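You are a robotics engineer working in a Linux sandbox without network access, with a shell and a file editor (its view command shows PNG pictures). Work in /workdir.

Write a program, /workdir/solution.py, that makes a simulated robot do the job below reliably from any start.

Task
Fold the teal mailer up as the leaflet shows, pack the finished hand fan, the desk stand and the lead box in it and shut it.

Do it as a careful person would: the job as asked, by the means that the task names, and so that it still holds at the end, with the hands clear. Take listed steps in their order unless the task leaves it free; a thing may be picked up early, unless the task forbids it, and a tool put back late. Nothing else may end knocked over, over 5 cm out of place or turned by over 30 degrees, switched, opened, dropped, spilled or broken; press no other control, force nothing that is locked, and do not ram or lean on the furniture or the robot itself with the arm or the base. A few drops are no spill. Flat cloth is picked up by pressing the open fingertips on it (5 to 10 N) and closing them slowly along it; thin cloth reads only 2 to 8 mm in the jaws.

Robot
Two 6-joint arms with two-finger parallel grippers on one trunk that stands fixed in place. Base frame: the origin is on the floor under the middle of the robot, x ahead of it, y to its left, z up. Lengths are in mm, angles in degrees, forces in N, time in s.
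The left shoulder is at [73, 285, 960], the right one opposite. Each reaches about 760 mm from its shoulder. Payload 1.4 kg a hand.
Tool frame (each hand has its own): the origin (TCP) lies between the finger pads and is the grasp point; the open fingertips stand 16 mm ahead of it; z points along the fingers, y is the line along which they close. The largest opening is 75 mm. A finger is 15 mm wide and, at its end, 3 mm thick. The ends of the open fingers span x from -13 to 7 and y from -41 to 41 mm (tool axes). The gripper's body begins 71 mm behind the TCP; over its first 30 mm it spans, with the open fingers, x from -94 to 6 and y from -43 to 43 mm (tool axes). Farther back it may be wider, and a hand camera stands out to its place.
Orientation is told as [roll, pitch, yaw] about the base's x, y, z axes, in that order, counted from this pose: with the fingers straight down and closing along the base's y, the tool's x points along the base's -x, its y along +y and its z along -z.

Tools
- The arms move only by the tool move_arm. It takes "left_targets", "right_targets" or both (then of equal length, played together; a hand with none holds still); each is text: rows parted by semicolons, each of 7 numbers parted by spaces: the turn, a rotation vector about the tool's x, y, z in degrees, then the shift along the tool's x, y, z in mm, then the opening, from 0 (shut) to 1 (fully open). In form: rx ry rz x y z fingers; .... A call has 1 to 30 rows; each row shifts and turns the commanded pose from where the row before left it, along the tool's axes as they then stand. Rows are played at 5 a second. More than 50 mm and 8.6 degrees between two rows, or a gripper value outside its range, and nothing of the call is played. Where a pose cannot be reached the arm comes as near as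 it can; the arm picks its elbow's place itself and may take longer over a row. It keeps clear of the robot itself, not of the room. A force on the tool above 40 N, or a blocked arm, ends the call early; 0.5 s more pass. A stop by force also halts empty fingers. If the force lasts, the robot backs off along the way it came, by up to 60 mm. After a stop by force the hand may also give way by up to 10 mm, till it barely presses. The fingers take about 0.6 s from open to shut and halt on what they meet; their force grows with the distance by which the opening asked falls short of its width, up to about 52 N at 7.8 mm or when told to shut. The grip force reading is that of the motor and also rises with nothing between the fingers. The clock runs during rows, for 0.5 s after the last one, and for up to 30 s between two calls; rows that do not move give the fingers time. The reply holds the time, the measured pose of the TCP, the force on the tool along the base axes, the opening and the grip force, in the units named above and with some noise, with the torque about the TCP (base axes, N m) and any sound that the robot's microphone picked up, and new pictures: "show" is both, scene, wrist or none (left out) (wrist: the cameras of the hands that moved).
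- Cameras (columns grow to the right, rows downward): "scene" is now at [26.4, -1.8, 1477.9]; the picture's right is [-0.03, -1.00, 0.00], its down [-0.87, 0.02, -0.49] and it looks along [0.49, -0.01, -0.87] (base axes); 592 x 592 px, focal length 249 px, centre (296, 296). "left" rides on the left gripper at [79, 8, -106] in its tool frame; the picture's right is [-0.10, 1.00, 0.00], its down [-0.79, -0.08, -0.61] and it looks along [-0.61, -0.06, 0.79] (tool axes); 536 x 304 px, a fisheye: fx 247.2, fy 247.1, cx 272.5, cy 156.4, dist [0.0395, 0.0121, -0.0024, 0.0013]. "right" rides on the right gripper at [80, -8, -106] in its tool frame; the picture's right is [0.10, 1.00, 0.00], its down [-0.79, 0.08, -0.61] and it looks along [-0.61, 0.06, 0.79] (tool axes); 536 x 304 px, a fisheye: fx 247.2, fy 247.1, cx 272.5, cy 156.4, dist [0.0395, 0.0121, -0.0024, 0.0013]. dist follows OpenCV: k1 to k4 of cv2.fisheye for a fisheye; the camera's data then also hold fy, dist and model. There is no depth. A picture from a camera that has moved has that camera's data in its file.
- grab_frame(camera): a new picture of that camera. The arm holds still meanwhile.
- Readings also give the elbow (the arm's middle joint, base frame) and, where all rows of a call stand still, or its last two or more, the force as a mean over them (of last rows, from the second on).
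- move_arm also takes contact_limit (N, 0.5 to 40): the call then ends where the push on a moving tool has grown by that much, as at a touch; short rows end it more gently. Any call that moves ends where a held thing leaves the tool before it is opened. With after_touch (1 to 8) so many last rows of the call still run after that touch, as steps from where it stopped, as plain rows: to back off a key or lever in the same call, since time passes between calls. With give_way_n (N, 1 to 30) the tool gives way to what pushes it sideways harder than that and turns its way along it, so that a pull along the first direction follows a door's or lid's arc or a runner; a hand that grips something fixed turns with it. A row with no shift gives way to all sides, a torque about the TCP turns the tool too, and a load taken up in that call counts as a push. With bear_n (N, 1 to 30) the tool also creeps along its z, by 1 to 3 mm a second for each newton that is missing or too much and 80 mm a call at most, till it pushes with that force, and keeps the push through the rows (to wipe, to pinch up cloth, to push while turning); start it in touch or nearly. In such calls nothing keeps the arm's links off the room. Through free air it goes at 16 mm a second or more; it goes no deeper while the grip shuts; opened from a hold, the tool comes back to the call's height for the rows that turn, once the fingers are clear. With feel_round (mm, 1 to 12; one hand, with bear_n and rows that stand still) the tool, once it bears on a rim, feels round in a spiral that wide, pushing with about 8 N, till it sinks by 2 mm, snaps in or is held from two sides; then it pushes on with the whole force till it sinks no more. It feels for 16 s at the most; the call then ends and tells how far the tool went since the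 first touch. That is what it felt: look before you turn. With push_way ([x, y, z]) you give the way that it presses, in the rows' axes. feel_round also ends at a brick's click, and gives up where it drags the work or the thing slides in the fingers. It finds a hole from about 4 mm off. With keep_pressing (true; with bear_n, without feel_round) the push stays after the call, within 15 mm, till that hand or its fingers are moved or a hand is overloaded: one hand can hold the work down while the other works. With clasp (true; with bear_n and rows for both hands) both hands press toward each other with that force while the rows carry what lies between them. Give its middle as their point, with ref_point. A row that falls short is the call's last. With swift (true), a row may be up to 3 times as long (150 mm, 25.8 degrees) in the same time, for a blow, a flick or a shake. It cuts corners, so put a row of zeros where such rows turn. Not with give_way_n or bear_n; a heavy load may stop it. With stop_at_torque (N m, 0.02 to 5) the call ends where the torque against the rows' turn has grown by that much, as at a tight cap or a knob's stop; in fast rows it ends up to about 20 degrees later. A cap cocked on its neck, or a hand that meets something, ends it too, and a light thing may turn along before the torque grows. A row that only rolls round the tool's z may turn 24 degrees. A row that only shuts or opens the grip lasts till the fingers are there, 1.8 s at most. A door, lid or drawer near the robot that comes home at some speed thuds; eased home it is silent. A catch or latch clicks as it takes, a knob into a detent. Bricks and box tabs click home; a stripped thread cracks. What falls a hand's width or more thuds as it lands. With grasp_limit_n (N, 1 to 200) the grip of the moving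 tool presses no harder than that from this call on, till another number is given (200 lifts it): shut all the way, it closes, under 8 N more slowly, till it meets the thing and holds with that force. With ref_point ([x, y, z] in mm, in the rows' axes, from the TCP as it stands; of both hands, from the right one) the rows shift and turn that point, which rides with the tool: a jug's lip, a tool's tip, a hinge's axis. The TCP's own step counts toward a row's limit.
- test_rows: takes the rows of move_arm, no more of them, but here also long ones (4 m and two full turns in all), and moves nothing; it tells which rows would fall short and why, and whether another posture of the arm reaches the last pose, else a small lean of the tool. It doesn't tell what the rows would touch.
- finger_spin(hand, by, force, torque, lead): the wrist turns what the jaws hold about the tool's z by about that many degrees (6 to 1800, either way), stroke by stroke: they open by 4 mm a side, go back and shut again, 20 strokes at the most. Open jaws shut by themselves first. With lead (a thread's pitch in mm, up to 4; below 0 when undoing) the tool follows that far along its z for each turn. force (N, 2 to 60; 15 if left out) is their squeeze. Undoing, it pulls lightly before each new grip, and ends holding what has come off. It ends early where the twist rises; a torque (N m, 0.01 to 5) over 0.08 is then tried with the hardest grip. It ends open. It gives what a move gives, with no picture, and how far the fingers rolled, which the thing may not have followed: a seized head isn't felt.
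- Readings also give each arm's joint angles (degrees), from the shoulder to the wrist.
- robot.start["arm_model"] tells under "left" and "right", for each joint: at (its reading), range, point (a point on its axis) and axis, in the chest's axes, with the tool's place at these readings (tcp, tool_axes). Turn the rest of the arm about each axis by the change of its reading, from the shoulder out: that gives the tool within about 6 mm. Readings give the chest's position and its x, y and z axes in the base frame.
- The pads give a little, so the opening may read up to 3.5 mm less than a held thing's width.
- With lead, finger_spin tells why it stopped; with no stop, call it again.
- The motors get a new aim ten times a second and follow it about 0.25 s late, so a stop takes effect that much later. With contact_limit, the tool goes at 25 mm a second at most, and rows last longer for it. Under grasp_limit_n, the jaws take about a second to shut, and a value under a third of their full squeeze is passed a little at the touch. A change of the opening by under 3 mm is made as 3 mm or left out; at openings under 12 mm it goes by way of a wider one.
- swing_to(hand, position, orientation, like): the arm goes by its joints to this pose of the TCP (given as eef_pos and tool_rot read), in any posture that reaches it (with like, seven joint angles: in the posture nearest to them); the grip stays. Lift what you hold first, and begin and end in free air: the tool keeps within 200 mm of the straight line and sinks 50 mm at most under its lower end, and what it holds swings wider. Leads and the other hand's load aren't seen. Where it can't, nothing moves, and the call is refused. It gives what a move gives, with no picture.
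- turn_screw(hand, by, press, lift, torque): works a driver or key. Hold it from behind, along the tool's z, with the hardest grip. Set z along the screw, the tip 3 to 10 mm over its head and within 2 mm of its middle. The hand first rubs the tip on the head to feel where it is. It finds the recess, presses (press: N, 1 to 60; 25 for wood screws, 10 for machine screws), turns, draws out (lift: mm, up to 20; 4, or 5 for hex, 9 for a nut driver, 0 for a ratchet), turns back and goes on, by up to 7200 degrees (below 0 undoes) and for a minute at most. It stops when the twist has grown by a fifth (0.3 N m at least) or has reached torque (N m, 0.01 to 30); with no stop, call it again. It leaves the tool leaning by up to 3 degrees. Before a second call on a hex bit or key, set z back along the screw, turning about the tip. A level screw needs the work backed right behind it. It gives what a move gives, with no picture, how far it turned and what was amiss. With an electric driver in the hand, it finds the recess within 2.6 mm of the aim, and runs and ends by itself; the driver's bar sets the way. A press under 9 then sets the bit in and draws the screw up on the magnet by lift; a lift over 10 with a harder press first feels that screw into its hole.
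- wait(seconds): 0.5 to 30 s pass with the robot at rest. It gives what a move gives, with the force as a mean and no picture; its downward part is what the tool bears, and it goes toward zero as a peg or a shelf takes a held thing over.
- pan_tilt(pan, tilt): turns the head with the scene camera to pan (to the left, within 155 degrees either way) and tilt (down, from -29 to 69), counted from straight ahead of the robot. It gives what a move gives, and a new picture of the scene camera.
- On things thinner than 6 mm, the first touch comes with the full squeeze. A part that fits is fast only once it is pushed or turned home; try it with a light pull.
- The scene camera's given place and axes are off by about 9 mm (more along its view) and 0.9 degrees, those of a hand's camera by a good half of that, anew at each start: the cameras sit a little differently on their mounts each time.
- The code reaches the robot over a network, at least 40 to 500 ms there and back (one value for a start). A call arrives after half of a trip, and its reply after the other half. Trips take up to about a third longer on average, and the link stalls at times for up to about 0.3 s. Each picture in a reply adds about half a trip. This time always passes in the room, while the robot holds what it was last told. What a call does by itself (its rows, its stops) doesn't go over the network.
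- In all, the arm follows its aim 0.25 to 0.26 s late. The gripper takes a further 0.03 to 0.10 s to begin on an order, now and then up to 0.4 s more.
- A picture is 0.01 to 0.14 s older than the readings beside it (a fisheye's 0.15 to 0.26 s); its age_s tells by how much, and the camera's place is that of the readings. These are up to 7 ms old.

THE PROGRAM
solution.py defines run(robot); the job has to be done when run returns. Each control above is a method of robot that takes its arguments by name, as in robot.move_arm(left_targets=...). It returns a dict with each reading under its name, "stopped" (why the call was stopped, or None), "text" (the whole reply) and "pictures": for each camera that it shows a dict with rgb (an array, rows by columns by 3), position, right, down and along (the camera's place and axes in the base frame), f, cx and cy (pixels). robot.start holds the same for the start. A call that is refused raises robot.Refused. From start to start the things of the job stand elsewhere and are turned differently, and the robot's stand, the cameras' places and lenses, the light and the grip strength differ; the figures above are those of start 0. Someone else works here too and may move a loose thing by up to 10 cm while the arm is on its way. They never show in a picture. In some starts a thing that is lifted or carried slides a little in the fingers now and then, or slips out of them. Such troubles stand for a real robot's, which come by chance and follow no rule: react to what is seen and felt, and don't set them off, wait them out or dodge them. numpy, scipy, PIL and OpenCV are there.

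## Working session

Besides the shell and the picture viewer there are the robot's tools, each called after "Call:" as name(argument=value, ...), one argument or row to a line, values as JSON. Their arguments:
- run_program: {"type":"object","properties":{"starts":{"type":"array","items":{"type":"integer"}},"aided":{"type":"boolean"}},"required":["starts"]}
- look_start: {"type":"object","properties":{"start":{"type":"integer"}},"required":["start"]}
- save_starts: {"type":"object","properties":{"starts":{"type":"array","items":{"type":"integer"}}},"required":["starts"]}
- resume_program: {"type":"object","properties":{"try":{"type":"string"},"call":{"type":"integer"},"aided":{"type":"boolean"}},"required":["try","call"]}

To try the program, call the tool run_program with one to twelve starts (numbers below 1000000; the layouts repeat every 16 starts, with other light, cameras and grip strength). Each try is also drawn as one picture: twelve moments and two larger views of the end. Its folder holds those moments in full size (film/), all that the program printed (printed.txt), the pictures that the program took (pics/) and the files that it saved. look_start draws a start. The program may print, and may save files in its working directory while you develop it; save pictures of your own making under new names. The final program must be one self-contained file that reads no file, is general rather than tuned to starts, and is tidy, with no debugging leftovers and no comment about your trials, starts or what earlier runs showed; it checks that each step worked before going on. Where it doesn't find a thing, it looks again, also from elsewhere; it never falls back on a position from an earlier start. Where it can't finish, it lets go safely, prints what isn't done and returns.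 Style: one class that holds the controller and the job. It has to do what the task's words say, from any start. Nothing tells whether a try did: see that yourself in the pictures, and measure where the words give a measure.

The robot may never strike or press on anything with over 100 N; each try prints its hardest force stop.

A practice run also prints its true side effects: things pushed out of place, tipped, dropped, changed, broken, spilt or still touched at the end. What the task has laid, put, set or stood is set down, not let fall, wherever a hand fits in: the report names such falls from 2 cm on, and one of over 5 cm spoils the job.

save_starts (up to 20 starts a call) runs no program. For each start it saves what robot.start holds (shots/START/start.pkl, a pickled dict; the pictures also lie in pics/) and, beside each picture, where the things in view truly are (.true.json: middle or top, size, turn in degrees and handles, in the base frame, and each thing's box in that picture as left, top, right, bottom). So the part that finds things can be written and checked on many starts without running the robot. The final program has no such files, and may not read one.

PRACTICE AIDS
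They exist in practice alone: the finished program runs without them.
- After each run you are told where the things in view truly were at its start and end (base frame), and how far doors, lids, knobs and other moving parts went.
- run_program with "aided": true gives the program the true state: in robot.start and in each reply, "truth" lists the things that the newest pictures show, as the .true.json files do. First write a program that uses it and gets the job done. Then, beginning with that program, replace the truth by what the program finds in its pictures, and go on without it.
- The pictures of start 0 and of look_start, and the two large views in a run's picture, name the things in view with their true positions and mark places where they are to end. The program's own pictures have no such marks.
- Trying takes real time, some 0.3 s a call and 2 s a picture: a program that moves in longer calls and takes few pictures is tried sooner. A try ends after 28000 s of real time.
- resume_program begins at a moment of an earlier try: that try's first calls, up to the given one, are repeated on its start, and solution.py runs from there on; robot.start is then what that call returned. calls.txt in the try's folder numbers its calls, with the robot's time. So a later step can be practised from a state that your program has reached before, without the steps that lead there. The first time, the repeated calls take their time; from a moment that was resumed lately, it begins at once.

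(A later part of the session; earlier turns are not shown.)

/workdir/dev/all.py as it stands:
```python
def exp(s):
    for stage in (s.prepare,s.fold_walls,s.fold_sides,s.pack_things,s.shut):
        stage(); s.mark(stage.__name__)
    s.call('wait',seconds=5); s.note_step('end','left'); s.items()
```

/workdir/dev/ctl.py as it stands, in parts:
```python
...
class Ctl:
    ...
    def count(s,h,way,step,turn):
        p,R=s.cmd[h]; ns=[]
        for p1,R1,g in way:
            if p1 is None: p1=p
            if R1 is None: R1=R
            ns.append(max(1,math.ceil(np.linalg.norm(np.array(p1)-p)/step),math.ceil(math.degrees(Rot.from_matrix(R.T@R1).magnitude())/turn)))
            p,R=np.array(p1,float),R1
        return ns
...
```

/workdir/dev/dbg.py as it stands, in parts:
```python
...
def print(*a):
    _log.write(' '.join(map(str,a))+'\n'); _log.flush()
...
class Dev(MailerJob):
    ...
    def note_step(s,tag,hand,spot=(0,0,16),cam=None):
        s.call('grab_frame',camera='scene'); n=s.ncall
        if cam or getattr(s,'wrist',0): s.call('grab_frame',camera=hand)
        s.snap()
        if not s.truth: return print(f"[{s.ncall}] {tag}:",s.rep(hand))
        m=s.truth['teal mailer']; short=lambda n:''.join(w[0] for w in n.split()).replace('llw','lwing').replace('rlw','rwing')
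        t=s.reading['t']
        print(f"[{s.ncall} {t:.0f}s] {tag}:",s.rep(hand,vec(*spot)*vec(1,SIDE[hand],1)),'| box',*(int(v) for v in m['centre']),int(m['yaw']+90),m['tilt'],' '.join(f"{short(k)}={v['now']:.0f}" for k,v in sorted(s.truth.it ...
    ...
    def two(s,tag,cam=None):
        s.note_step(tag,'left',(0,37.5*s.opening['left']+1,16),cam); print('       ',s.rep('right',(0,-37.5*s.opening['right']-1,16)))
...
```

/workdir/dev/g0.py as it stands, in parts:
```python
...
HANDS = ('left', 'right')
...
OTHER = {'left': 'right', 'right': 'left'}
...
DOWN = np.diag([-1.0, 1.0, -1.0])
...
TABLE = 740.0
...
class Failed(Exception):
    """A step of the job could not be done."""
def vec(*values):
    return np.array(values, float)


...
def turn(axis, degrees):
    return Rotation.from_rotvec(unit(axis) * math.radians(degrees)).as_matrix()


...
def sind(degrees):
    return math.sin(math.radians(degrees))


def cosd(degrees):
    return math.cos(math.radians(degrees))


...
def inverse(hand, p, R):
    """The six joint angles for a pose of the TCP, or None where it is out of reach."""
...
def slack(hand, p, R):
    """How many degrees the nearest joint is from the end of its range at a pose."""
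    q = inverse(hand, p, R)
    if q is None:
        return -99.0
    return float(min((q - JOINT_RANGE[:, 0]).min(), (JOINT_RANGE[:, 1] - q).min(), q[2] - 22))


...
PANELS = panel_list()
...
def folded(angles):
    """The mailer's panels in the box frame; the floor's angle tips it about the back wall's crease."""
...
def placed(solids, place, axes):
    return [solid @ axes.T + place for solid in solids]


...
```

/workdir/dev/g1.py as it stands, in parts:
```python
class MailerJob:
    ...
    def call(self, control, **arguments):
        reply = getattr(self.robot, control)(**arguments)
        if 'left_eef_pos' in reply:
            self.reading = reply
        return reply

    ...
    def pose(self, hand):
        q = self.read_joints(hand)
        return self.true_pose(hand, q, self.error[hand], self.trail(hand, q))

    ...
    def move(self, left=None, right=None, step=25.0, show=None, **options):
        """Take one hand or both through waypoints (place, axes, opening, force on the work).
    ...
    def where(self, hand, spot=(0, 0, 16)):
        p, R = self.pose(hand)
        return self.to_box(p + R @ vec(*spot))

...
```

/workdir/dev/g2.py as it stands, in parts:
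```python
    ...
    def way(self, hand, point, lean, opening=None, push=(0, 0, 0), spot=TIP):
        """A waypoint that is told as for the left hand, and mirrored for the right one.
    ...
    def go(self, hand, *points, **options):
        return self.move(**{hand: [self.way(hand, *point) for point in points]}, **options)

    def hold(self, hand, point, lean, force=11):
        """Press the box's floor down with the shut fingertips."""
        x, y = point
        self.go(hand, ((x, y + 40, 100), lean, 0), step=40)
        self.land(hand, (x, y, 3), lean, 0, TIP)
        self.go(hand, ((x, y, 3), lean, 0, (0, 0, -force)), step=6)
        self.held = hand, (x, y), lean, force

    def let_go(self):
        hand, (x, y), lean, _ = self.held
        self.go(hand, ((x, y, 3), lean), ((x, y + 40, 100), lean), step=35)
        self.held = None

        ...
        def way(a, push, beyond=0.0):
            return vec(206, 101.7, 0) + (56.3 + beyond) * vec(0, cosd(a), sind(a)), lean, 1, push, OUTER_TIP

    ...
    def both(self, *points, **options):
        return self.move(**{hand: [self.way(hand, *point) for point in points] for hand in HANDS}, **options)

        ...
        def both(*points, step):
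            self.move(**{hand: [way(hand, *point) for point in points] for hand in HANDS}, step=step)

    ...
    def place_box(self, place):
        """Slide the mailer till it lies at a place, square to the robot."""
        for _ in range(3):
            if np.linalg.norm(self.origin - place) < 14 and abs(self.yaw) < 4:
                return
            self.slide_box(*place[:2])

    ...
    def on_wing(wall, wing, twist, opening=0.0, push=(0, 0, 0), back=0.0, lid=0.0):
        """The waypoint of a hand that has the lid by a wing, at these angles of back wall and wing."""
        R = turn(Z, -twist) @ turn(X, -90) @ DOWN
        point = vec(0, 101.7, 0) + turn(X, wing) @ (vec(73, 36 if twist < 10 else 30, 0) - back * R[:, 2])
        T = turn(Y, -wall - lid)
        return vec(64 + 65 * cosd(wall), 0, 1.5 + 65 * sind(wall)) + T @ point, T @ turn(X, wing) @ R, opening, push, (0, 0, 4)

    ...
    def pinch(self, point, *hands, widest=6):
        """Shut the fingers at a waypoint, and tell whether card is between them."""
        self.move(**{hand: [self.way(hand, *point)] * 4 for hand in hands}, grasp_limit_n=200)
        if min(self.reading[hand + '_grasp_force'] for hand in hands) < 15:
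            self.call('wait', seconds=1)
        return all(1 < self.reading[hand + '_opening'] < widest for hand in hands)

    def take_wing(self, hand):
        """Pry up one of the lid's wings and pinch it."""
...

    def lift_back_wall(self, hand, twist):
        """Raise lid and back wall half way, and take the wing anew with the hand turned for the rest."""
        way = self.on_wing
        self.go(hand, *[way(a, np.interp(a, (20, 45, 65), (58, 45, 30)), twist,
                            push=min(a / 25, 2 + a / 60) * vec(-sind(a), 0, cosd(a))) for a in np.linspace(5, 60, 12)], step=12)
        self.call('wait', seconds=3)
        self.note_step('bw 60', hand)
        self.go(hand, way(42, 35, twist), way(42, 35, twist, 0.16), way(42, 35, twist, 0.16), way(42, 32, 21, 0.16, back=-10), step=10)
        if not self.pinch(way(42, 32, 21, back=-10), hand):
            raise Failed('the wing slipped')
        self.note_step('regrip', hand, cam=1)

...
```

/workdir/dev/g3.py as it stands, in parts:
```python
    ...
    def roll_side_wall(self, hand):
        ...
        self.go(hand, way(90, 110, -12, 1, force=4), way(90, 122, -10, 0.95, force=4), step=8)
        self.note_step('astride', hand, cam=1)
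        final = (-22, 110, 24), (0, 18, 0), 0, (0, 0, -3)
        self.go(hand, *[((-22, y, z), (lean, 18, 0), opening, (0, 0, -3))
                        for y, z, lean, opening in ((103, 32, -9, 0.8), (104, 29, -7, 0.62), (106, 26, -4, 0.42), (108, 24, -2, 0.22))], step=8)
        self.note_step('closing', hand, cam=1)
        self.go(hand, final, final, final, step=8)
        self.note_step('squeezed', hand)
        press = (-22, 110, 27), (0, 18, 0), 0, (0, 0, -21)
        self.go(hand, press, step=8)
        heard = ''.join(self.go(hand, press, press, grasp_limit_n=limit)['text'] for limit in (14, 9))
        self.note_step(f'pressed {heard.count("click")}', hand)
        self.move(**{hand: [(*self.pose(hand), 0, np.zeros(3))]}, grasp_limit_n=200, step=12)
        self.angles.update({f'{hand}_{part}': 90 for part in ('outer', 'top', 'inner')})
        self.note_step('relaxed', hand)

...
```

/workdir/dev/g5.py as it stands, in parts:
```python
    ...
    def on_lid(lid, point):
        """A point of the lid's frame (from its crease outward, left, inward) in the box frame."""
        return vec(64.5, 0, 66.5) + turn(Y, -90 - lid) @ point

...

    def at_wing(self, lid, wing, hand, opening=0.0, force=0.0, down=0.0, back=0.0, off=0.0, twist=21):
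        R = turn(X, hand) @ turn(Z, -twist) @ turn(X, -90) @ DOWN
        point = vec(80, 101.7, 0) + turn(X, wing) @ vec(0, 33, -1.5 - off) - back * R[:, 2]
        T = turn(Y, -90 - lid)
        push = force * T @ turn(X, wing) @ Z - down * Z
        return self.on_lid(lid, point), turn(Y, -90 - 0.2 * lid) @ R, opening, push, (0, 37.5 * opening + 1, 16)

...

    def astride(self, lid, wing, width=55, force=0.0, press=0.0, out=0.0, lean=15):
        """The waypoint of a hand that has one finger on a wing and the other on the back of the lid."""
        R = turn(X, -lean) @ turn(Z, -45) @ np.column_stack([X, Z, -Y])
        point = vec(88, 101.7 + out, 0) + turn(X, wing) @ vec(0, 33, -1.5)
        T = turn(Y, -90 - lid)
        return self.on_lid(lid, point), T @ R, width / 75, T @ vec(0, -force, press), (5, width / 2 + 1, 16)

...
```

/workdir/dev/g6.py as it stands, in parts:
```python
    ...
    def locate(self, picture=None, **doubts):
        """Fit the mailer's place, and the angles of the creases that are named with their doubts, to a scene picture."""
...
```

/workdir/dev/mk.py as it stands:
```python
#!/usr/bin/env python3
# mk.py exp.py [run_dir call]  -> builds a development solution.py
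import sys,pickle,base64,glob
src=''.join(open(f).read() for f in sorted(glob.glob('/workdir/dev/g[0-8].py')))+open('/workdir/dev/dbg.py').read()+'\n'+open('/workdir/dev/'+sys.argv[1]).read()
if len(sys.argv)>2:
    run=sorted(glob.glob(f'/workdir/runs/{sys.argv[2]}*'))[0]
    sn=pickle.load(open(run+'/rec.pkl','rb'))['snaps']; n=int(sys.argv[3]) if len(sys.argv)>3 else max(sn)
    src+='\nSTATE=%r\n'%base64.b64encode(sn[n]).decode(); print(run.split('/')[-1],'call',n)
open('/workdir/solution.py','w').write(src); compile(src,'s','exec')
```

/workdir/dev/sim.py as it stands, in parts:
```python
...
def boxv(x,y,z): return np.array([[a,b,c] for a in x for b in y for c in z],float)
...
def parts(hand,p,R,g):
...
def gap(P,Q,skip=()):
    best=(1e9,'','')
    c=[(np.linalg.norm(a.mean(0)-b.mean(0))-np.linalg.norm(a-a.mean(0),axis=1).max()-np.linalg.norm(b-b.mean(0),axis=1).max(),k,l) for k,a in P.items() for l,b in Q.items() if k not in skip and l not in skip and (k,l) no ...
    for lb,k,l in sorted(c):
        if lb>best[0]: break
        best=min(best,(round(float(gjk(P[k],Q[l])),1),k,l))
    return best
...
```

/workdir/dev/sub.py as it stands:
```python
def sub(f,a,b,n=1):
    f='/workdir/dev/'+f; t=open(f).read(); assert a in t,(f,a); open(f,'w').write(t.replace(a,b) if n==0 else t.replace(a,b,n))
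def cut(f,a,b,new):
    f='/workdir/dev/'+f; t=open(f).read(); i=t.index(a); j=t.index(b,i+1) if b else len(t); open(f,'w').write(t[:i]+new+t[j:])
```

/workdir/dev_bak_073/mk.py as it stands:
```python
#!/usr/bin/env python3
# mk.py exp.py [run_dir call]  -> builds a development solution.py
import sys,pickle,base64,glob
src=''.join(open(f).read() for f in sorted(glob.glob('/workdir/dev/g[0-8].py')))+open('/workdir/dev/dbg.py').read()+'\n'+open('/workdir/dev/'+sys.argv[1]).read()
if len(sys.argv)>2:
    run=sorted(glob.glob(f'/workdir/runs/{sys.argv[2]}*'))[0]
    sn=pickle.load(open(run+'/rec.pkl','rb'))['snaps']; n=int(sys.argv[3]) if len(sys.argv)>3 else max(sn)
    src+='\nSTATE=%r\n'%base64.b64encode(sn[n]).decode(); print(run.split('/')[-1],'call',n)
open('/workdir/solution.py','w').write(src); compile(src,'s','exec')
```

```bash
cd /workdir; cat > /tmp/t1.py <<'E'
exec(open('/workdir/dev/sim.py').read())
class P(MailerJob):
    def __init__(s): s.angles={}
s=P(); s.yaw=0
for x,y in ((425,-25),(440,-25),(440,0),(385,0)):
  s.origin=vec(x,y,TABLE)
  for tw in (21,40):
    out=f'{x},{y} tw{tw}: '
    for a in (2,45,68,80,90,100,110):
        H={}
        for h in HANDS:
            p,R,*_=s.way(h,*s.at_wing(2,a,a,twist=tw)); H[h]=parts(h,p,R,0); out+=f'{slack(h,p,R):.0f}/'
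        B={f'p{i}':v for i,v in enumerate(placed(folded(dict(back=90,front=90,left_outer=90,right_outer=90,left_top=90,right_top=90,left_inner=90,right_inner=90,flap=67,left_front_ear=90,right_front_ear=90,left_back_ear=90,right_back_ear=90)),s.origin,np.eye(3))) if i not in (10,16)}
        out+=f"{a}:{gap(H['left'],H['right'])[0]:.0f},{gap(H['left'],B,skip=('f+','f-'))[0]:.0f}  "
    print(out)
p,R,*_=s.way('left',*s.at_wing(2,90,90)); print(inverse('left',p,R))
print([p[0] for p in PANELS])
E
python3 /tmp/t1.py
```

```text
425,-25 tw21: 20/19/2:264,56  33/31/45:242,36  30/25/68:179,18  33/27/80:145,11  39/31/90:98,6  37/37/100:20,2  27/31/110:0,0  
425,-25 tw40: 40/35/2:246,40  52/49/45:188,17  49/44/68:149,4  52/45/80:131,0  57/49/90:78,0  51/54/100:19,0  45/48/110:0,0  
440,-25 tw21: 20/19/2:264,56  37/35/45:242,36  33/28/68:179,18  36/30/80:145,11  41/34/90:101,6  38/40/100:23,2  28/32/110:0,0  
440,-25 tw40: 40/32/2:246,40  56/53/45:188,17  52/47/68:149,4  55/48/80:131,0  59/52/90:81,0  52/56/100:22,0  45/48/110:0,0  
440,0 tw21: 19/19/2:264,56  36/36/45:242,36  30/30/68:179,18  33/33/80:145,11  37/37/90:100,6  41/41/100:22,2  30/30/110:0,0  
440,0 tw40: 36/36/2:246,40  54/54/45:188,17  49/49/68:149,4  51/51/80:131,0  55/55/90:80,0  54/54/100:20,0  47/47/110:0,0  
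385,0 tw21: 19/19/2:264,56  23/23/45:242,36  19/19/68:179,18  23/23/80:145,11  28/28/90:91,6  35/35/100:9,2  26/26/110:0,0  
385,0 tw40: 39/39/2:246,40  41/41/45:188,17  38/38/68:149,4  41/41/80:131,0  45/45/90:70,0  50/50/100:8,0  44/44/110:0,0  
[ 44.9   7.9 146.9 -36.9 131.3  19.3]
['floor', 'front', 'back', 'lid', 'flap', 'left_front_ear', 'left_back_ear', 'left_outer', 'left_top', 'left_inner', 'left_wing', 'right_front_ear', 'right_back_ear', 'right_outer', 'right_top', 'right_inner', 'right_wing']
```

```bash
cd /workdir; cat > /tmp/t1.py <<'E'
exec(open('/workdir/dev/sim.py').read())
class P(MailerJob):
    def __init__(s): s.angles={}
    def aw(self, wing, hand, opening, along, twist, r=24):
        R = turn(X, hand) @ turn(Z, -twist) @ turn(X, -90) @ DOWN
        point = vec(along, 101.7, 0) + turn(X, wing) @ vec(0, r, -1.5)
        return self.on_lid(0, point), turn(Y, -90) @ R, opening, (0,0,0), (0, 37.5 * opening + 1, 16)
s=P(); s.yaw=0
s.origin=vec(430,-25,TABLE)
names=[p[0] for p in PANELS]
for along in (80,72,64):
  for tw in (21,14):
    out=f's{along} tw{tw}: '
    for w,a,o in ((2,2,0.7),(45,45,0),(78,78,0),(102,78,0.25),(108,78,0.3)):
        H={}
        for h in HANDS:
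            p,R,*_=s.way(h,*s.aw(w,a,o,along,tw)); H[h]=parts(h,p,R,o); sl=slack(h,p,R)
        B={names[i]:v for i,v in enumerate(placed(folded(dict(back=90,front=90,left_outer=90,right_outer=90,left_top=90,right_top=90,left_inner=90,right_inner=90,flap=69,left_front_ear=90,right_front_ear=90,left_back_ear=90,right_back_ear=90)),s.origin,np.eye(3))) if i not in (10,16,3)}
        F={'flap':B.pop('flap')}
        g=gap(H['left'],B)
        out+=f"{w}: sl{sl:.0f} hh{gap(H['left'],H['right'])[0]:.0f} fl{gap(H['left'],F)[0]:.0f} {g[1]}{g[0]:.0f} | "
    print(out)
E
python3 /tmp/t1.py
```

```text
s80 tw21: 2: sl19 hh242 fl41 f-73 | 45: sl35 hh229 fl27 f-72 | 78: sl30 hh146 fl2 cam49 | 102: sl32 hh103 fl0 cam47 | 108: sl32 hh90 fl0 cam46 | 
s80 tw14: 2: sl12 hh244 fl43 f-73 | 45: sl30 hh231 fl33 f-72 | 78: sl25 hh152 fl8 cam33 | 102: sl27 hh108 fl5 cam31 | 108: sl27 hh96 fl4 cam30 | 
s72 tw21: 2: sl19 hh242 fl45 f-65 | 45: sl35 hh229 fl26 f-64 | 78: sl29 hh146 fl0 cam43 | 102: sl31 hh103 fl0 cam41 | 108: sl32 hh90 fl0 cam40 | 
s72 tw14: 2: sl12 hh244 fl48 f-65 | 45: sl30 hh231 fl33 f-64 | 78: sl24 hh152 fl9 cam29 | 102: sl26 hh108 fl6 cam26 | 108: sl26 hh96 fl6 cam25 | 
s64 tw21: 2: sl19 hh242 fl50 f-57 | 45: sl34 hh229 fl25 f-56 | 78: sl29 hh146 fl0 cam38 | 102: sl31 hh103 fl0 cam36 | 108: sl31 hh90 fl0 cam35 | 
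s64 tw14: 2: sl12 hh244 fl54 f-57 | 45: sl28 hh231 fl33 f-56 | 78: sl22 hh152 fl10 cam26 | 102: sl23 hh108 fl8 cam23 | 108: sl24 hh96 fl7 cam22 | 
```

```bash
cd /workdir; cat > /tmp/ed.py <<'E'
exec(open('/workdir/dev/sub.py').read())
sub('g2.py',"vec(73, 36 if twist < 10 else 30, 0)","(vec(73, 36, 0) if twist < 10 else vec(56, 24, 0))")
s=open('/workdir/dev/g2.py').read()
i=s.index("    def lift_back_wall(")
s=s[:i]+'''    def lift_lid(self, hand, twist):
        """Raise lid and back wall so far that the wing can be taken anew, with the hand turned for the rest."""
        way = self.on_wing
        self.go(hand, *[way(a, np.interp(a, (20, 45, 65), (58, 45, 32)), twist,
                            push=min(a / 25, 2 + a / 60) * vec(-sind(a), 0, cosd(a))) for a in np.linspace(5, 64, 12)], step=12)
        self.call('wait', seconds=3)
        self.note_step('bw 64', hand)
        self.go(hand, way(45, 33, twist), way(27, 33, twist), *[way(26, 33, twist, 0.4, back=back) for back in (0, 0, 55)], step=14)
        self.angles.update({'back': 21, 'lid': 3, hand + '_wing': 28})

    def pinch_wing(self, hand):
        """Look how the raised lid stands, and pinch its wing."""
        for _ in range(3):
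            self.go(hand, ((110, 270, 160), (45, 10, 20), 0.6), step=35)
            self.locate(back=8, lid=5, **{hand + '_wing': 8})
            wall, wing, lid = (self.angles[name] for name in ('back', hand + '_wing', 'lid'))
            self.go(hand, self.on_wing(wall, wing, 21, 0.6, back=60, lid=lid), step=35)
            self.go(hand, self.on_wing(wall, wing, 21, 0.6, lid=lid), step=14)
            if self.pinch(self.on_wing(wall, wing, 21, lid=lid), hand):
                self.note_step('wing again', hand, cam=1)
                return
            self.go(hand, self.on_wing(wall, wing, 21, 0.6, back=60, lid=lid), step=14)
        raise Failed('the wing was missed')

    def bend_back_wall(self, hand, far, back):
        """Bend the back wall by the pinched wing, hold it there, and let it come back."""
        def way(wall, down=0.0, ahead=0.0):
            return self.on_wing(wall, np.interp(wall, (45, 65, 90, 150), (28, 15, -3, -12)), 21,
                                push=ahead * vec(-sind(wall), 0, cosd(wall)) - down * Z, lid=np.interp(wall, (135, 160), (0, -7)))

        for part in np.array_split(np.linspace(self.angles['back'] + 8, far, 20), 4):
            self.go(hand, *[way(a, np.interp(a, (78, 108), (0, 7)), np.interp(a, (25, 60, 90, 160), (1.5, 4, 5.5, 5))) for a in part], step=12)
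            self.note_step(f'bw {part[-1]:.0f}', hand)
        self.call('wait', seconds=5)
        self.note_step('held', hand)
        self.go(hand, *[way(a, max(a - 80, 0) / 12) for a in np.linspace(far - 10, back, 5)], step=18)
        self.angles.update({'back': back - 3, 'lid': 3, hand + '_wing': np.interp(back, (45, 65, 90), (28, 15, -3))})
        self.note_step('back', hand)

    def hold_floor(self, hand):
        self.hold(hand, (4, 166), (23, 18, -50))

    def raise_back_wall(self, hand):
        """Bend the back wall so far that it springs back to about upright; the hand keeps the wing."""
        twist = self.take_wing(hand)
        self.hold_floor(OTHER[hand])
        self.lift_lid(hand, twist)
        self.pinch_wing(hand)
        if self.origin[0] < self.work[0] - 25:
            self.bend_back_wall(hand, 90, 48)
            self.go(hand, *[self.on_wing(48, 26, 21, 0.5, back=back) for back in (0, 0, 60)], step=16)
            self.let_go()
            self.locate(back=10, lid=5, **{hand + '_wing': 10})
            self.note_step('half up', hand)
            self.place_box(self.work)
            self.hold_floor(OTHER[hand])
            self.pinch_wing(hand)
        for _ in range(3):
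            self.bend_back_wall(hand, 160, 90)
            self.locate(back=15, lid=15)
            if self.angles['back'] > 72:
                self.angles.update(back=90, lid=0)
                return
        raise Failed('the back wall does not stay up')

'''
open('/workdir/dev/g2.py','w').write(s)
cut('g3.py',"        press = (-22, 110, 27)","        self.move(**{hand: [(*self.pose(hand), 0, np.zeros(3))]}, grasp_limit_n=200","""        press = (-22, 110, self.where(hand)[2]), (0, 18, 0), 0, (0, 1.5, -26)
        self.go(hand, press, step=8)
        for limit in (13, 9.5, 7, 5):
            heard = self.go(hand, press, press, grasp_limit_n=limit)['text']
            self.note_step(f'pressed {limit} {heard.count("click")}', hand)
            if 'click' in heard or self.where(hand)[2] < 12:
                break
""")
cut('g5.py',"    def at_wing(","    def astride(","""    def at_wing(self, wing, turned, opening=0.0, force=0.0, back=0.0, off=0.0):
        \"\"\"The waypoint of a hand whose outer finger lies on a wing of the upright lid.\"\"\"
        R, T = turn(X, turned) @ turn(Z, -15) @ turn(X, -90) @ DOWN, turn(Y, -91)
        point = vec(80, 101.7, 0) + turn(X, wing) @ vec(0, 24, -1.5 - off) - back * R[:, 2]
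        return self.on_lid(1, point), T @ R, opening, force * T @ turn(X, wing) @ Z - Z * (opening < 0.5), (0, 37.5 * opening + 1, 16)

    def fold_wings(self):
        \"\"\"Fold both wings in a pinch, and push them on past square with the outer fingers.\"\"\"
        def open_round(back):
            return {hand: [self.way(hand, *way(*[self.angles[hand + '_wing']] * 2, 0.6, back=back, off=21))] for hand in HANDS}

        way = self.at_wing
        self.angles.update(left_wing=3, right_wing=3)
        for _ in range(3):
            self.both(((0, 270, 170), (45, 10, 20), 0.6), step=35)
            self.locate(left_wing=12, right_wing=12, lid=6)
            start = min(self.angles['left_wing'], self.angles['right_wing'])
            if start > 46:
                return
            self.move(**open_round(60), step=35)
            self.move(**open_round(0), step=14)
            self.pinch(way(start, start), *HANDS)
            self.two('wings')
            self.both(*[way(a, a, force=a / 50) for a in np.linspace(start, 74, 6)[1:]], step=14)
            self.both(*[way(74 + 26 * t, 74, 0.1 + 0.2 * t, 3 + 3.5 * t) for t in np.linspace(0, 1, 5)], step=10)
            self.call('wait', seconds=3)
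            self.two('held')
            self.both(way(70, 62, 0.5, off=8), way(58, 50, 0.6, off=21, back=55), step=14)
            self.angles.update(left_wing=55, right_wing=55)
        raise Failed('the wings do not stay folded')

""")
E
cat dev/sub.py; python3 /tmp/ed.py; cat > /tmp/t1.py <<'E'
exec(open('/workdir/dev/sim.py').read())
class P(MailerJob):
    def __init__(s): s.angles={}
s=P(); s.yaw=0
names=[p[0] for p in PANELS]
T={'table':boxv((140,900),(-600,600),(700,740))}
for h,o in (('left',(385,-45)),('right',(385,100)),('right',(385,45)),('left',(315,-45))):
    s.origin=vec(*o,TABLE); out=f'{h}{o}: '
    hp,hR,*_=s.way(OTHER[h],(4,166,3),(23,18,-50)); HH=parts(OTHER[h],hp,hR,0)
    for w,op in ((20,0.6),(45,0),(65,0),(90,0),(120,0),(145,0),(160,0)):
        if o[0]<350 and w>90: break
        wing=np.interp(w,(45,65,90,150),(28,15,-3,-12))
        p,R,*_=s.way(h,*s.on_wing(w,wing,21,op,lid=np.interp(w,(135,160),(0,-7)))); H=parts(h,p,R,op)
        B={names[i]:v for i,v in enumerate(placed(folded({'back':min(w,147),h+'_wing':wing}),s.origin,np.eye(3))) if names[i] not in (h+'_wing','lid')}
        g=gap(H,{**B,**T}); out+=f"{w}: sl{slack(h,p,R):.0f} q2 {inverse(h,p,R)[2]:.0f} {g[1]}-{g[2][-6:]} {g[0]:.0f} hh{gap(H,HH)[0]:.0f}| "
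    print(out)
E
python3 /tmp/t1.py
```

```text
def sub(f,a,b,n=1):
    f='/workdir/dev/'+f; t=open(f).read(); assert a in t,(f,a); open(f,'w').write(t.replace(a,b) if n==0 else t.replace(a,b,n))
def cut(f,a,b,new):
    f='/workdir/dev/'+f; t=open(f).read(); i=t.index(a); j=t.index(b,i+1) if b else len(t); open(f,'w').write(t[:i]+new+t[j:])Traceback (most recent call last):
  File "/tmp/t1.py", line 15, in <module>
    g=gap(H,{**B,**T}); out+=f"{w}: sl{slack(h,p,R):.0f} q2 {inverse(h,p,R)[2]:.0f} {g[1]}-{g[2][-6:]} {g[0]:.0f} hh{gap(H,HH)[0]:.0f}| "
                                                             ~~~~~~~~~~~~~~^^^
TypeError: 'NoneType' object is not subscriptable
```

```bash
cd /workdir; sed -i 's/q2 {inverse(h,p,R)\[2\]:.0f}/q2 {(inverse(h,p,R) if inverse(h,p,R) is not None else [0]*6)[2]:.0f}/' /tmp/t1.py; python3 /tmp/t1.py
```

```text
left(385, -45): 20: sl-99 q2 0 f+-table 25 hh311| 45: sl35 q2 68 f-root-flap 40 hh310| 65: sl27 q2 91 f-root-flap 41 hh299| 90: sl20 q2 103 f+root-flap 41 hh287| 120: sl27 q2 138 f+root-flap 41 hh266| 145: sl19 q2 156 f-root-flap 42 hh258| 160: sl5 q2 161 plate-_inner 36 hh260| 
right(385, 100): 20: sl-99 q2 0 f--table 25 hh311| 45: sl38 q2 66 f+root-flap 40 hh310| 65: sl31 q2 91 f+root-flap 41 hh299| 90: sl24 q2 104 f-root-flap 41 hh287| 120: sl33 q2 136 f+root-flap 41 hh266| 145: sl23 q2 152 f+root-flap 42 hh258| 160: sl4 q2 156 plate-_inner 36 hh260| 
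right(385, 45): 20: sl-99 q2 0 f--table 25 hh311| 45: sl35 q2 68 f+root-flap 40 hh310| 65: sl27 q2 91 f+root-flap 41 hh299| 90: sl20 q2 103 f-root-flap 41 hh287| 120: sl27 q2 138 f+root-flap 41 hh266| 145: sl19 q2 156 f+root-flap 42 hh258| 160: sl5 q2 161 plate-_inner 36 hh260| 
left(315, -45): 20: sl25 q2 47 f+-table 25 hh311| 45: sl36 q2 96 f-root-flap 40 hh310| 65: sl28 q2 114 f-root-flap 41 hh299| 90: sl21 q2 124 f+root-flap 41 hh287| 
```

```bash
cd /workdir; cat > /tmp/t1.py <<'E'
exec(open('/workdir/dev/sim.py').read())
class P(MailerJob):
    def __init__(s): s.angles={}
s=P(); s.yaw=0
for h,o in (('right',(395,45)),('right',(395,100))):
  s.origin=vec(*o,TABLE)
  for tw in (10,15,21):
    for wing in (29,38,48):
      out=f'{o} tw{tw} wing{wing}: '
      for w in (18,22,26,30,35,45):
        r=[]
        for back in (0,60):
          p,R,*_=s.way(h,*s.on_wing(w,wing,tw,0.6,back=back)); q=inverse(h,p,R); r.append(f"{slack(h,p,R):.0f}")
        out+=f"{w}:{'/'.join(r)} "
      print(out)
s.origin=vec(385,45,TABLE)
for w in (145,160):
  p,R,*_=s.way('right',*s.on_wing(w,-12,21,0,lid=np.interp(w,(135,160),(0,-7)))); print(inverse('right',p,R))
E
python3 /tmp/t1.py
```

```text
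(395, 45) tw10 wing29: 18:-99/-99 22:8/-99 26:24/21 30:31/29 35:32/30 45:34/30 
(395, 45) tw10 wing38: 18:-99/-99 22:18/17 26:31/32 30:41/39 35:42/39 45:44/41 
(395, 45) tw10 wing48: 18:-99/-4 22:21/24 26:34/37 30:44/48 35:53/51 45:56/53 
(395, 45) tw15 wing29: 18:-99/-99 22:-99/-99 26:-99/-99 30:16/8 35:33/30 45:34/32 
(395, 45) tw15 wing38: 18:-99/-99 22:-99/-99 26:9/4 30:26/26 35:40/40 45:44/42 
(395, 45) tw15 wing48: 18:-99/-99 22:-99/-99 26:16/17 30:31/33 35:44/47 45:56/53 
(395, 45) tw21 wing29: 18:-99/-99 22:-99/-99 26:-99/-99 30:-99/-99 35:6/-99 45:36/34 
(395, 45) tw21 wing38: 18:-99/-99 22:-99/-99 26:-99/-99 30:-99/-99 35:22/18 45:45/43 
(395, 45) tw21 wing48: 18:-99/-99 22:-99/-99 26:-99/-99 30:2/-99 35:28/28 45:54/52 
(395, 100) tw10 wing29: 18:-99/-99 22:6/8 26:23/26 30:34/31 35:35/32 45:38/34 
(395, 100) tw10 wing38: 18:-99/-99 22:11/18 26:27/32 30:37/41 35:45/43 45:48/45 
(395, 100) tw10 wing48: 18:-99/-99 22:10/19 26:27/34 30:38/45 35:49/54 45:60/58 
(395, 100) tw15 wing29: 18:-99/-99 22:-99/-99 26:-99/-99 30:14/14 35:31/33 45:38/35 
(395, 100) tw15 wing38: 18:-99/-99 22:-99/-99 26:-99/3 30:21/25 35:36/41 45:48/45 
(395, 100) tw15 wing48: 18:-99/-99 22:-99/-99 26:-0/10 30:23/29 35:38/44 45:59/57 
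(395, 100) tw21 wing29: 18:-99/-99 22:-99/-99 26:-99/-99 30:-99/-99 35:-1/-99 45:38/36 
(395, 100) tw21 wing38: 18:-99/-99 22:-99/-99 26:-99/-99 30:-99/-99 35:14/16 45:45/46 
(395, 100) tw21 wing48: 18:-99/-99 22:-99/-99 26:-99/-99 30:-99/-99 35:19/23 45:48/53 
[ 19.   26.1 155.7 -52.3  35.9 -90.2]
[ 21.5  42.9 161.1 -82.6  40.1 -92.8]
```

```bash
cd /workdir; cat > /tmp/ed.py <<'E'
exec(open('/workdir/dev/sub.py').read())
sub('g2.py',"(vec(73, 36, 0) if twist < 10 else vec(56, 24, 0))","(vec(73 if twist < 10 else 56, 36 if twist < -5 else 26, 0))")
sub('g2.py',"vec(0, 101.7, 0) + turn(X, wing) @ ((vec(73 if twist < 10 else 56, 36 if twist < -5 else 26, 0)) - back * R[:, 2])","vec(73 if twist < 10 else 56, 101.7, 0) + turn(X, wing) @ ((36 if twist < -5 else 26) * Y - back * R[:, 2])")
cut('g2.py',"    def pinch_wing(","    def hold_floor(",'''    def pinch_wing(self, hand, twist):
        """Look how the raised lid stands, and pinch its wing."""
        def way(opening=0.0, back=0.0):
            wall, wing, lid = (self.angles[name] for name in ('back', hand + '_wing', 'lid'))
            return self.on_wing(wall, wing, twist, opening, back=back, lid=lid)

        for _ in range(3):
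            self.go(hand, ((110, 270, 160), (45, 10, 20), 0.6), step=35)
            self.locate(back=8, lid=5, **{hand + '_wing': 8})
            self.go(hand, way(0.6, 60), step=35)
            self.go(hand, way(0.6), step=14)
            if self.pinch(way(), hand):
                self.note_step('wing again', hand, cam=1)
                return
            self.go(hand, way(0.6, 60), step=14)
        raise Failed('the wing was missed')

    def bend_back_wall(self, hand, twist, far, back):
        """Bend the back wall by the pinched wing, hold it there, and let it come back."""
        def way(wall, down=0.0, ahead=0.0):
            return self.on_wing(wall, np.interp(wall, (45, 65, 90, 150), (28, 18, 0, -12) if far > 120 else (28,) * 4), twist,
                                push=ahead * vec(-sind(wall), 0, cosd(wall)) - down * Z, lid=np.interp(wall, (135, 160), (0, -7)))

        for part in np.array_split(np.arange(far, self.angles['back'] + 4, -6)[::-1], 3):
            self.go(hand, *[way(a, np.interp(a, (78, 108), (0, 7)), np.interp(a, (25, 60, 90, 160), (1.5, 4, 5.5, 5))) for a in part], step=12)
            self.note_step(f'bw {part[-1]:.0f}', hand)
        self.call('wait', seconds=5 if far > 120 else 3)
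        self.note_step('held', hand)
        self.go(hand, *[way(a, max(a - 80, 0) / 12) for a in np.linspace(far - 10, back, 5)], step=18)
        self.angles.update({'back': back - 4, 'lid': 4, hand + '_wing': 0 if far > 120 else 26})
        self.note_step('back', hand)

''')
cut('g2.py',"        self.pinch_wing(hand)\n        if self.origin","        for _ in range(3):\n            self.bend",'''        self.pinch_wing(hand, -2)
        self.bend_back_wall(hand, -2, 92, 48)
        self.go(hand, *[self.on_wing(48, 28, -2, 0.5, back=back) for back in (0, 0, 60)], step=16)
        if self.origin[0] < self.work[0] - 25:
            self.let_go()
            self.locate(back=10, lid=5, **{hand + '_wing': 10})
            self.note_step('half up', hand)
            self.place_box(self.work)
            self.hold_floor(OTHER[hand])
        self.pinch_wing(hand, 21)
''')
sub('g2.py',"self.bend_back_wall(hand, 160, 90)","self.bend_back_wall(hand, 21, 160, 90)")
E
python3 /tmp/ed.py; cat > /tmp/t1.py <<'E'
exec(open('/workdir/dev/sim.py').read())
class P(MailerJob):
    def __init__(s): s.angles={}
s=P(); s.yaw=0
names=[p[0] for p in PANELS]
T={'table':boxv((140,900),(-600,600),(700,740))}
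for h,o in (('left',(395,-45)),('right',(395,100)),('left',(315,-45))):
  for wing in (28,20):
    s.origin=vec(*o,TABLE); out=f'{h}{o}: '
    for w,op in ((15,0.6),(20,0.6),(45,0),(65,0),(80,0),(92,0)):
        p,R,*_=s.way(h,*s.on_wing(w,wing,-2,op)); H=parts(h,p,R,op)
        B={names[i]:v for i,v in enumerate(placed(folded({'back':min(w,147),h+'_wing':wing}),s.origin,np.eye(3))) if names[i] not in (h+'_wing','lid','flap')}
        g=gap(H,{**B,**T}); out+=f"{w}: sl{slack(h,p,R):.0f} q2 {(inverse(h,p,R) if inverse(h,p,R) is not None else [0]*6)[2]:.0f} {g[1]}-{g[2][-6:]} {g[0]:.0f}| "
    print(out)
E
python3 /tmp/t1.py; grep -n "on_wing" dev/g3.py
```

```text
left(395, -45): 15: sl27 q2 49 f+-table 20| 20: sl30 q2 60 f+-table 31| 45: sl33 q2 99 cam-_inner 53| 65: sl34 q2 122 cam-_inner 46| 80: sl10 q2 135 cam-_inner 37| 92: sl-11 q2 143 cam-_inner 26| 
left(395, -45): 15: sl21 q2 47 f+-table 17| 20: sl21 q2 57 f+-table 28| 45: sl24 q2 94 cam-_inner 40| 65: sl26 q2 116 cam-_inner 38| 80: sl11 q2 129 cam-_inner 33| 92: sl-8 q2 138 cam-_inner 27| 
right(395, 100): 15: sl26 q2 48 f--table 20| 20: sl33 q2 58 f--table 31| 45: sl39 q2 96 cam-_inner 53| 65: sl34 q2 118 cam-_inner 46| 80: sl12 q2 131 cam-_inner 37| 92: sl-7 q2 139 cam-_inner 26| 
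right(395, 100): 15: sl24 q2 47 f--table 17| 20: sl25 q2 57 f--table 28| 45: sl30 q2 92 cam-_inner 40| 65: sl32 q2 113 cam-_inner 38| 80: sl12 q2 126 cam-_inner 33| 92: sl-4 q2 135 cam-_inner 27| 
left(315, -45): 15: sl30 q2 88 f+-table 20| 20: sl30 q2 94 f+-table 31| 45: sl34 q2 123 cam-_inner 53| 65: sl22 q2 142 cam-_inner 46| 80: sl-4 q2 154 cam-_inner 37| 92: sl-28 q2 161 cam-_inner 26| 
left(315, -45): 15: sl21 q2 87 f+-table 17| 20: sl22 q2 93 f+-table 28| 45: sl25 q2 119 cam-_inner 40| 65: sl20 q2 137 cam-_inner 38| 80: sl-2 q2 149 cam-_inner 33| 92: sl-24 q2 156 cam-_inner 27| 
41:        self.go(other, *[self.on_wing(a, np.interp(a, (38, 80), (25, 0)), 21) for a in (78, 64, 50, 38)], step=14)
43:        away = [self.way(other, *self.on_wing(38, 25, 21, 0.3, back=back)) for back in (0, 0, 50)]
95:        way = self.on_wing
```

```bash
cd /workdir; cat > /tmp/ed.py <<'E'
exec(open('/workdir/dev/sub.py').read())
sub('g2.py',"vec(73 if twist < 10 else 56, 101.7, 0) + turn(X, wing) @ ((36 if twist < -5 else 26) * Y - back * R[:, 2])","vec(np.interp(twist, (0, 21), (73, 56)), 101.7, 0) + turn(X, wing) @ ((36 if twist < -5 else 26) * Y - back * R[:, 2])")
E
python3 /tmp/ed.py; cat > /tmp/t1.py <<'E'
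exec(open('/workdir/dev/sim.py').read())
class P(MailerJob):
    def __init__(s): s.angles={}
s=P(); s.yaw=0
for h,y in (('left',-45),('right',100)):
  for x in (305,315,340,365,385,398):
    s.origin=vec(x,y,TABLE); out=f'{h}{x}: '
    for tw in (0,4,8,12,16,21):
        r=[slack(h,*s.way(h,*s.on_wing(w,wg,tw,0))[:2]) for w,wg in ((18,28),(23,28),(88,8))]
        out+=f"{tw}:{'/'.join(f'{v:.0f}' for v in r)}  "
    print(out)
E
python3 /tmp/t1.py
```

```text
left305: 0:30/31/-5  4:29/30/15  8:29/29/18  12:29/29/21  16:29/30/24  21:24/31/28  
left315: 0:30/30/-3  4:29/30/16  8:29/29/18  12:29/29/21  16:29/30/24  21:18/31/28  
left340: 0:29/30/1  4:29/29/16  8:28/29/17  12:28/29/20  16:14/30/23  21:-99/12/27  
left365: 0:29/30/6  4:29/29/15  8:24/29/17  12:2/25/19  16:-99/6/22  21:-99/-99/26  
left385: 0:29/30/9  4:22/29/14  8:-99/23/16  12:-99/-1/19  16:-99/-99/22  21:-99/-99/26  
left398: 0:25/30/11  4:7/26/14  8:-99/8/16  12:-99/-99/19  16:-99/-99/22  21:-99/-99/26  
right305: 0:34/35/-3  4:32/33/11  8:31/32/24  12:30/32/30  16:30/31/32  21:26/31/35  
right315: 0:33/35/-1  4:32/33/13  8:31/32/26  12:30/32/29  16:30/31/31  21:18/31/35  
right340: 0:33/34/3  4:32/33/17  8:31/32/26  12:30/31/28  16:14/30/30  21:-99/10/33  
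right365: 0:33/34/7  4:31/32/21  8:24/31/25  12:3/25/27  16:-99/5/29  21:-99/-99/32  
right385: 0:32/33/10  4:21/32/22  8:-99/22/24  12:-99/-2/26  16:-99/-99/28  21:-99/-99/32  
right398: 0:24/33/12  4:6/25/22  8:-99/8/23  12:-99/-99/25  16:-99/-99/28  21:-99/-99/31  
```

```bash
cd /workdir; cat > /tmp/ed.py <<'E'
exec(open('/workdir/dev/sub.py').read())
sub('g2.py',"(28, 18, 0, -12) if far > 120 else (28,) * 4)","(28, 18, 2, -12))")
sub('g2.py',"""        self.pinch_wing(hand, -2)
        self.bend_back_wall(hand, -2, 92, 48)
        self.go(hand, *[self.on_wing(48, 28, -2, 0.5, back=back) for back in (0, 0, 60)], step=16)
""","""        twist = np.interp(self.origin[0], (315, 385), (14, 2))
        self.pinch_wing(hand, twist)
        self.bend_back_wall(hand, twist, 90, 48)
        self.go(hand, *[self.on_wing(48, 26, twist, 0.5, back=back) for back in (0, 0, 60)], step=16)
""")
sub('g2.py',"0 if far > 120 else 26})","0 if far > 120 else 20})")
E
python3 /tmp/ed.py; python3 dev/mk.py all.py
```

```text
(no output)
```

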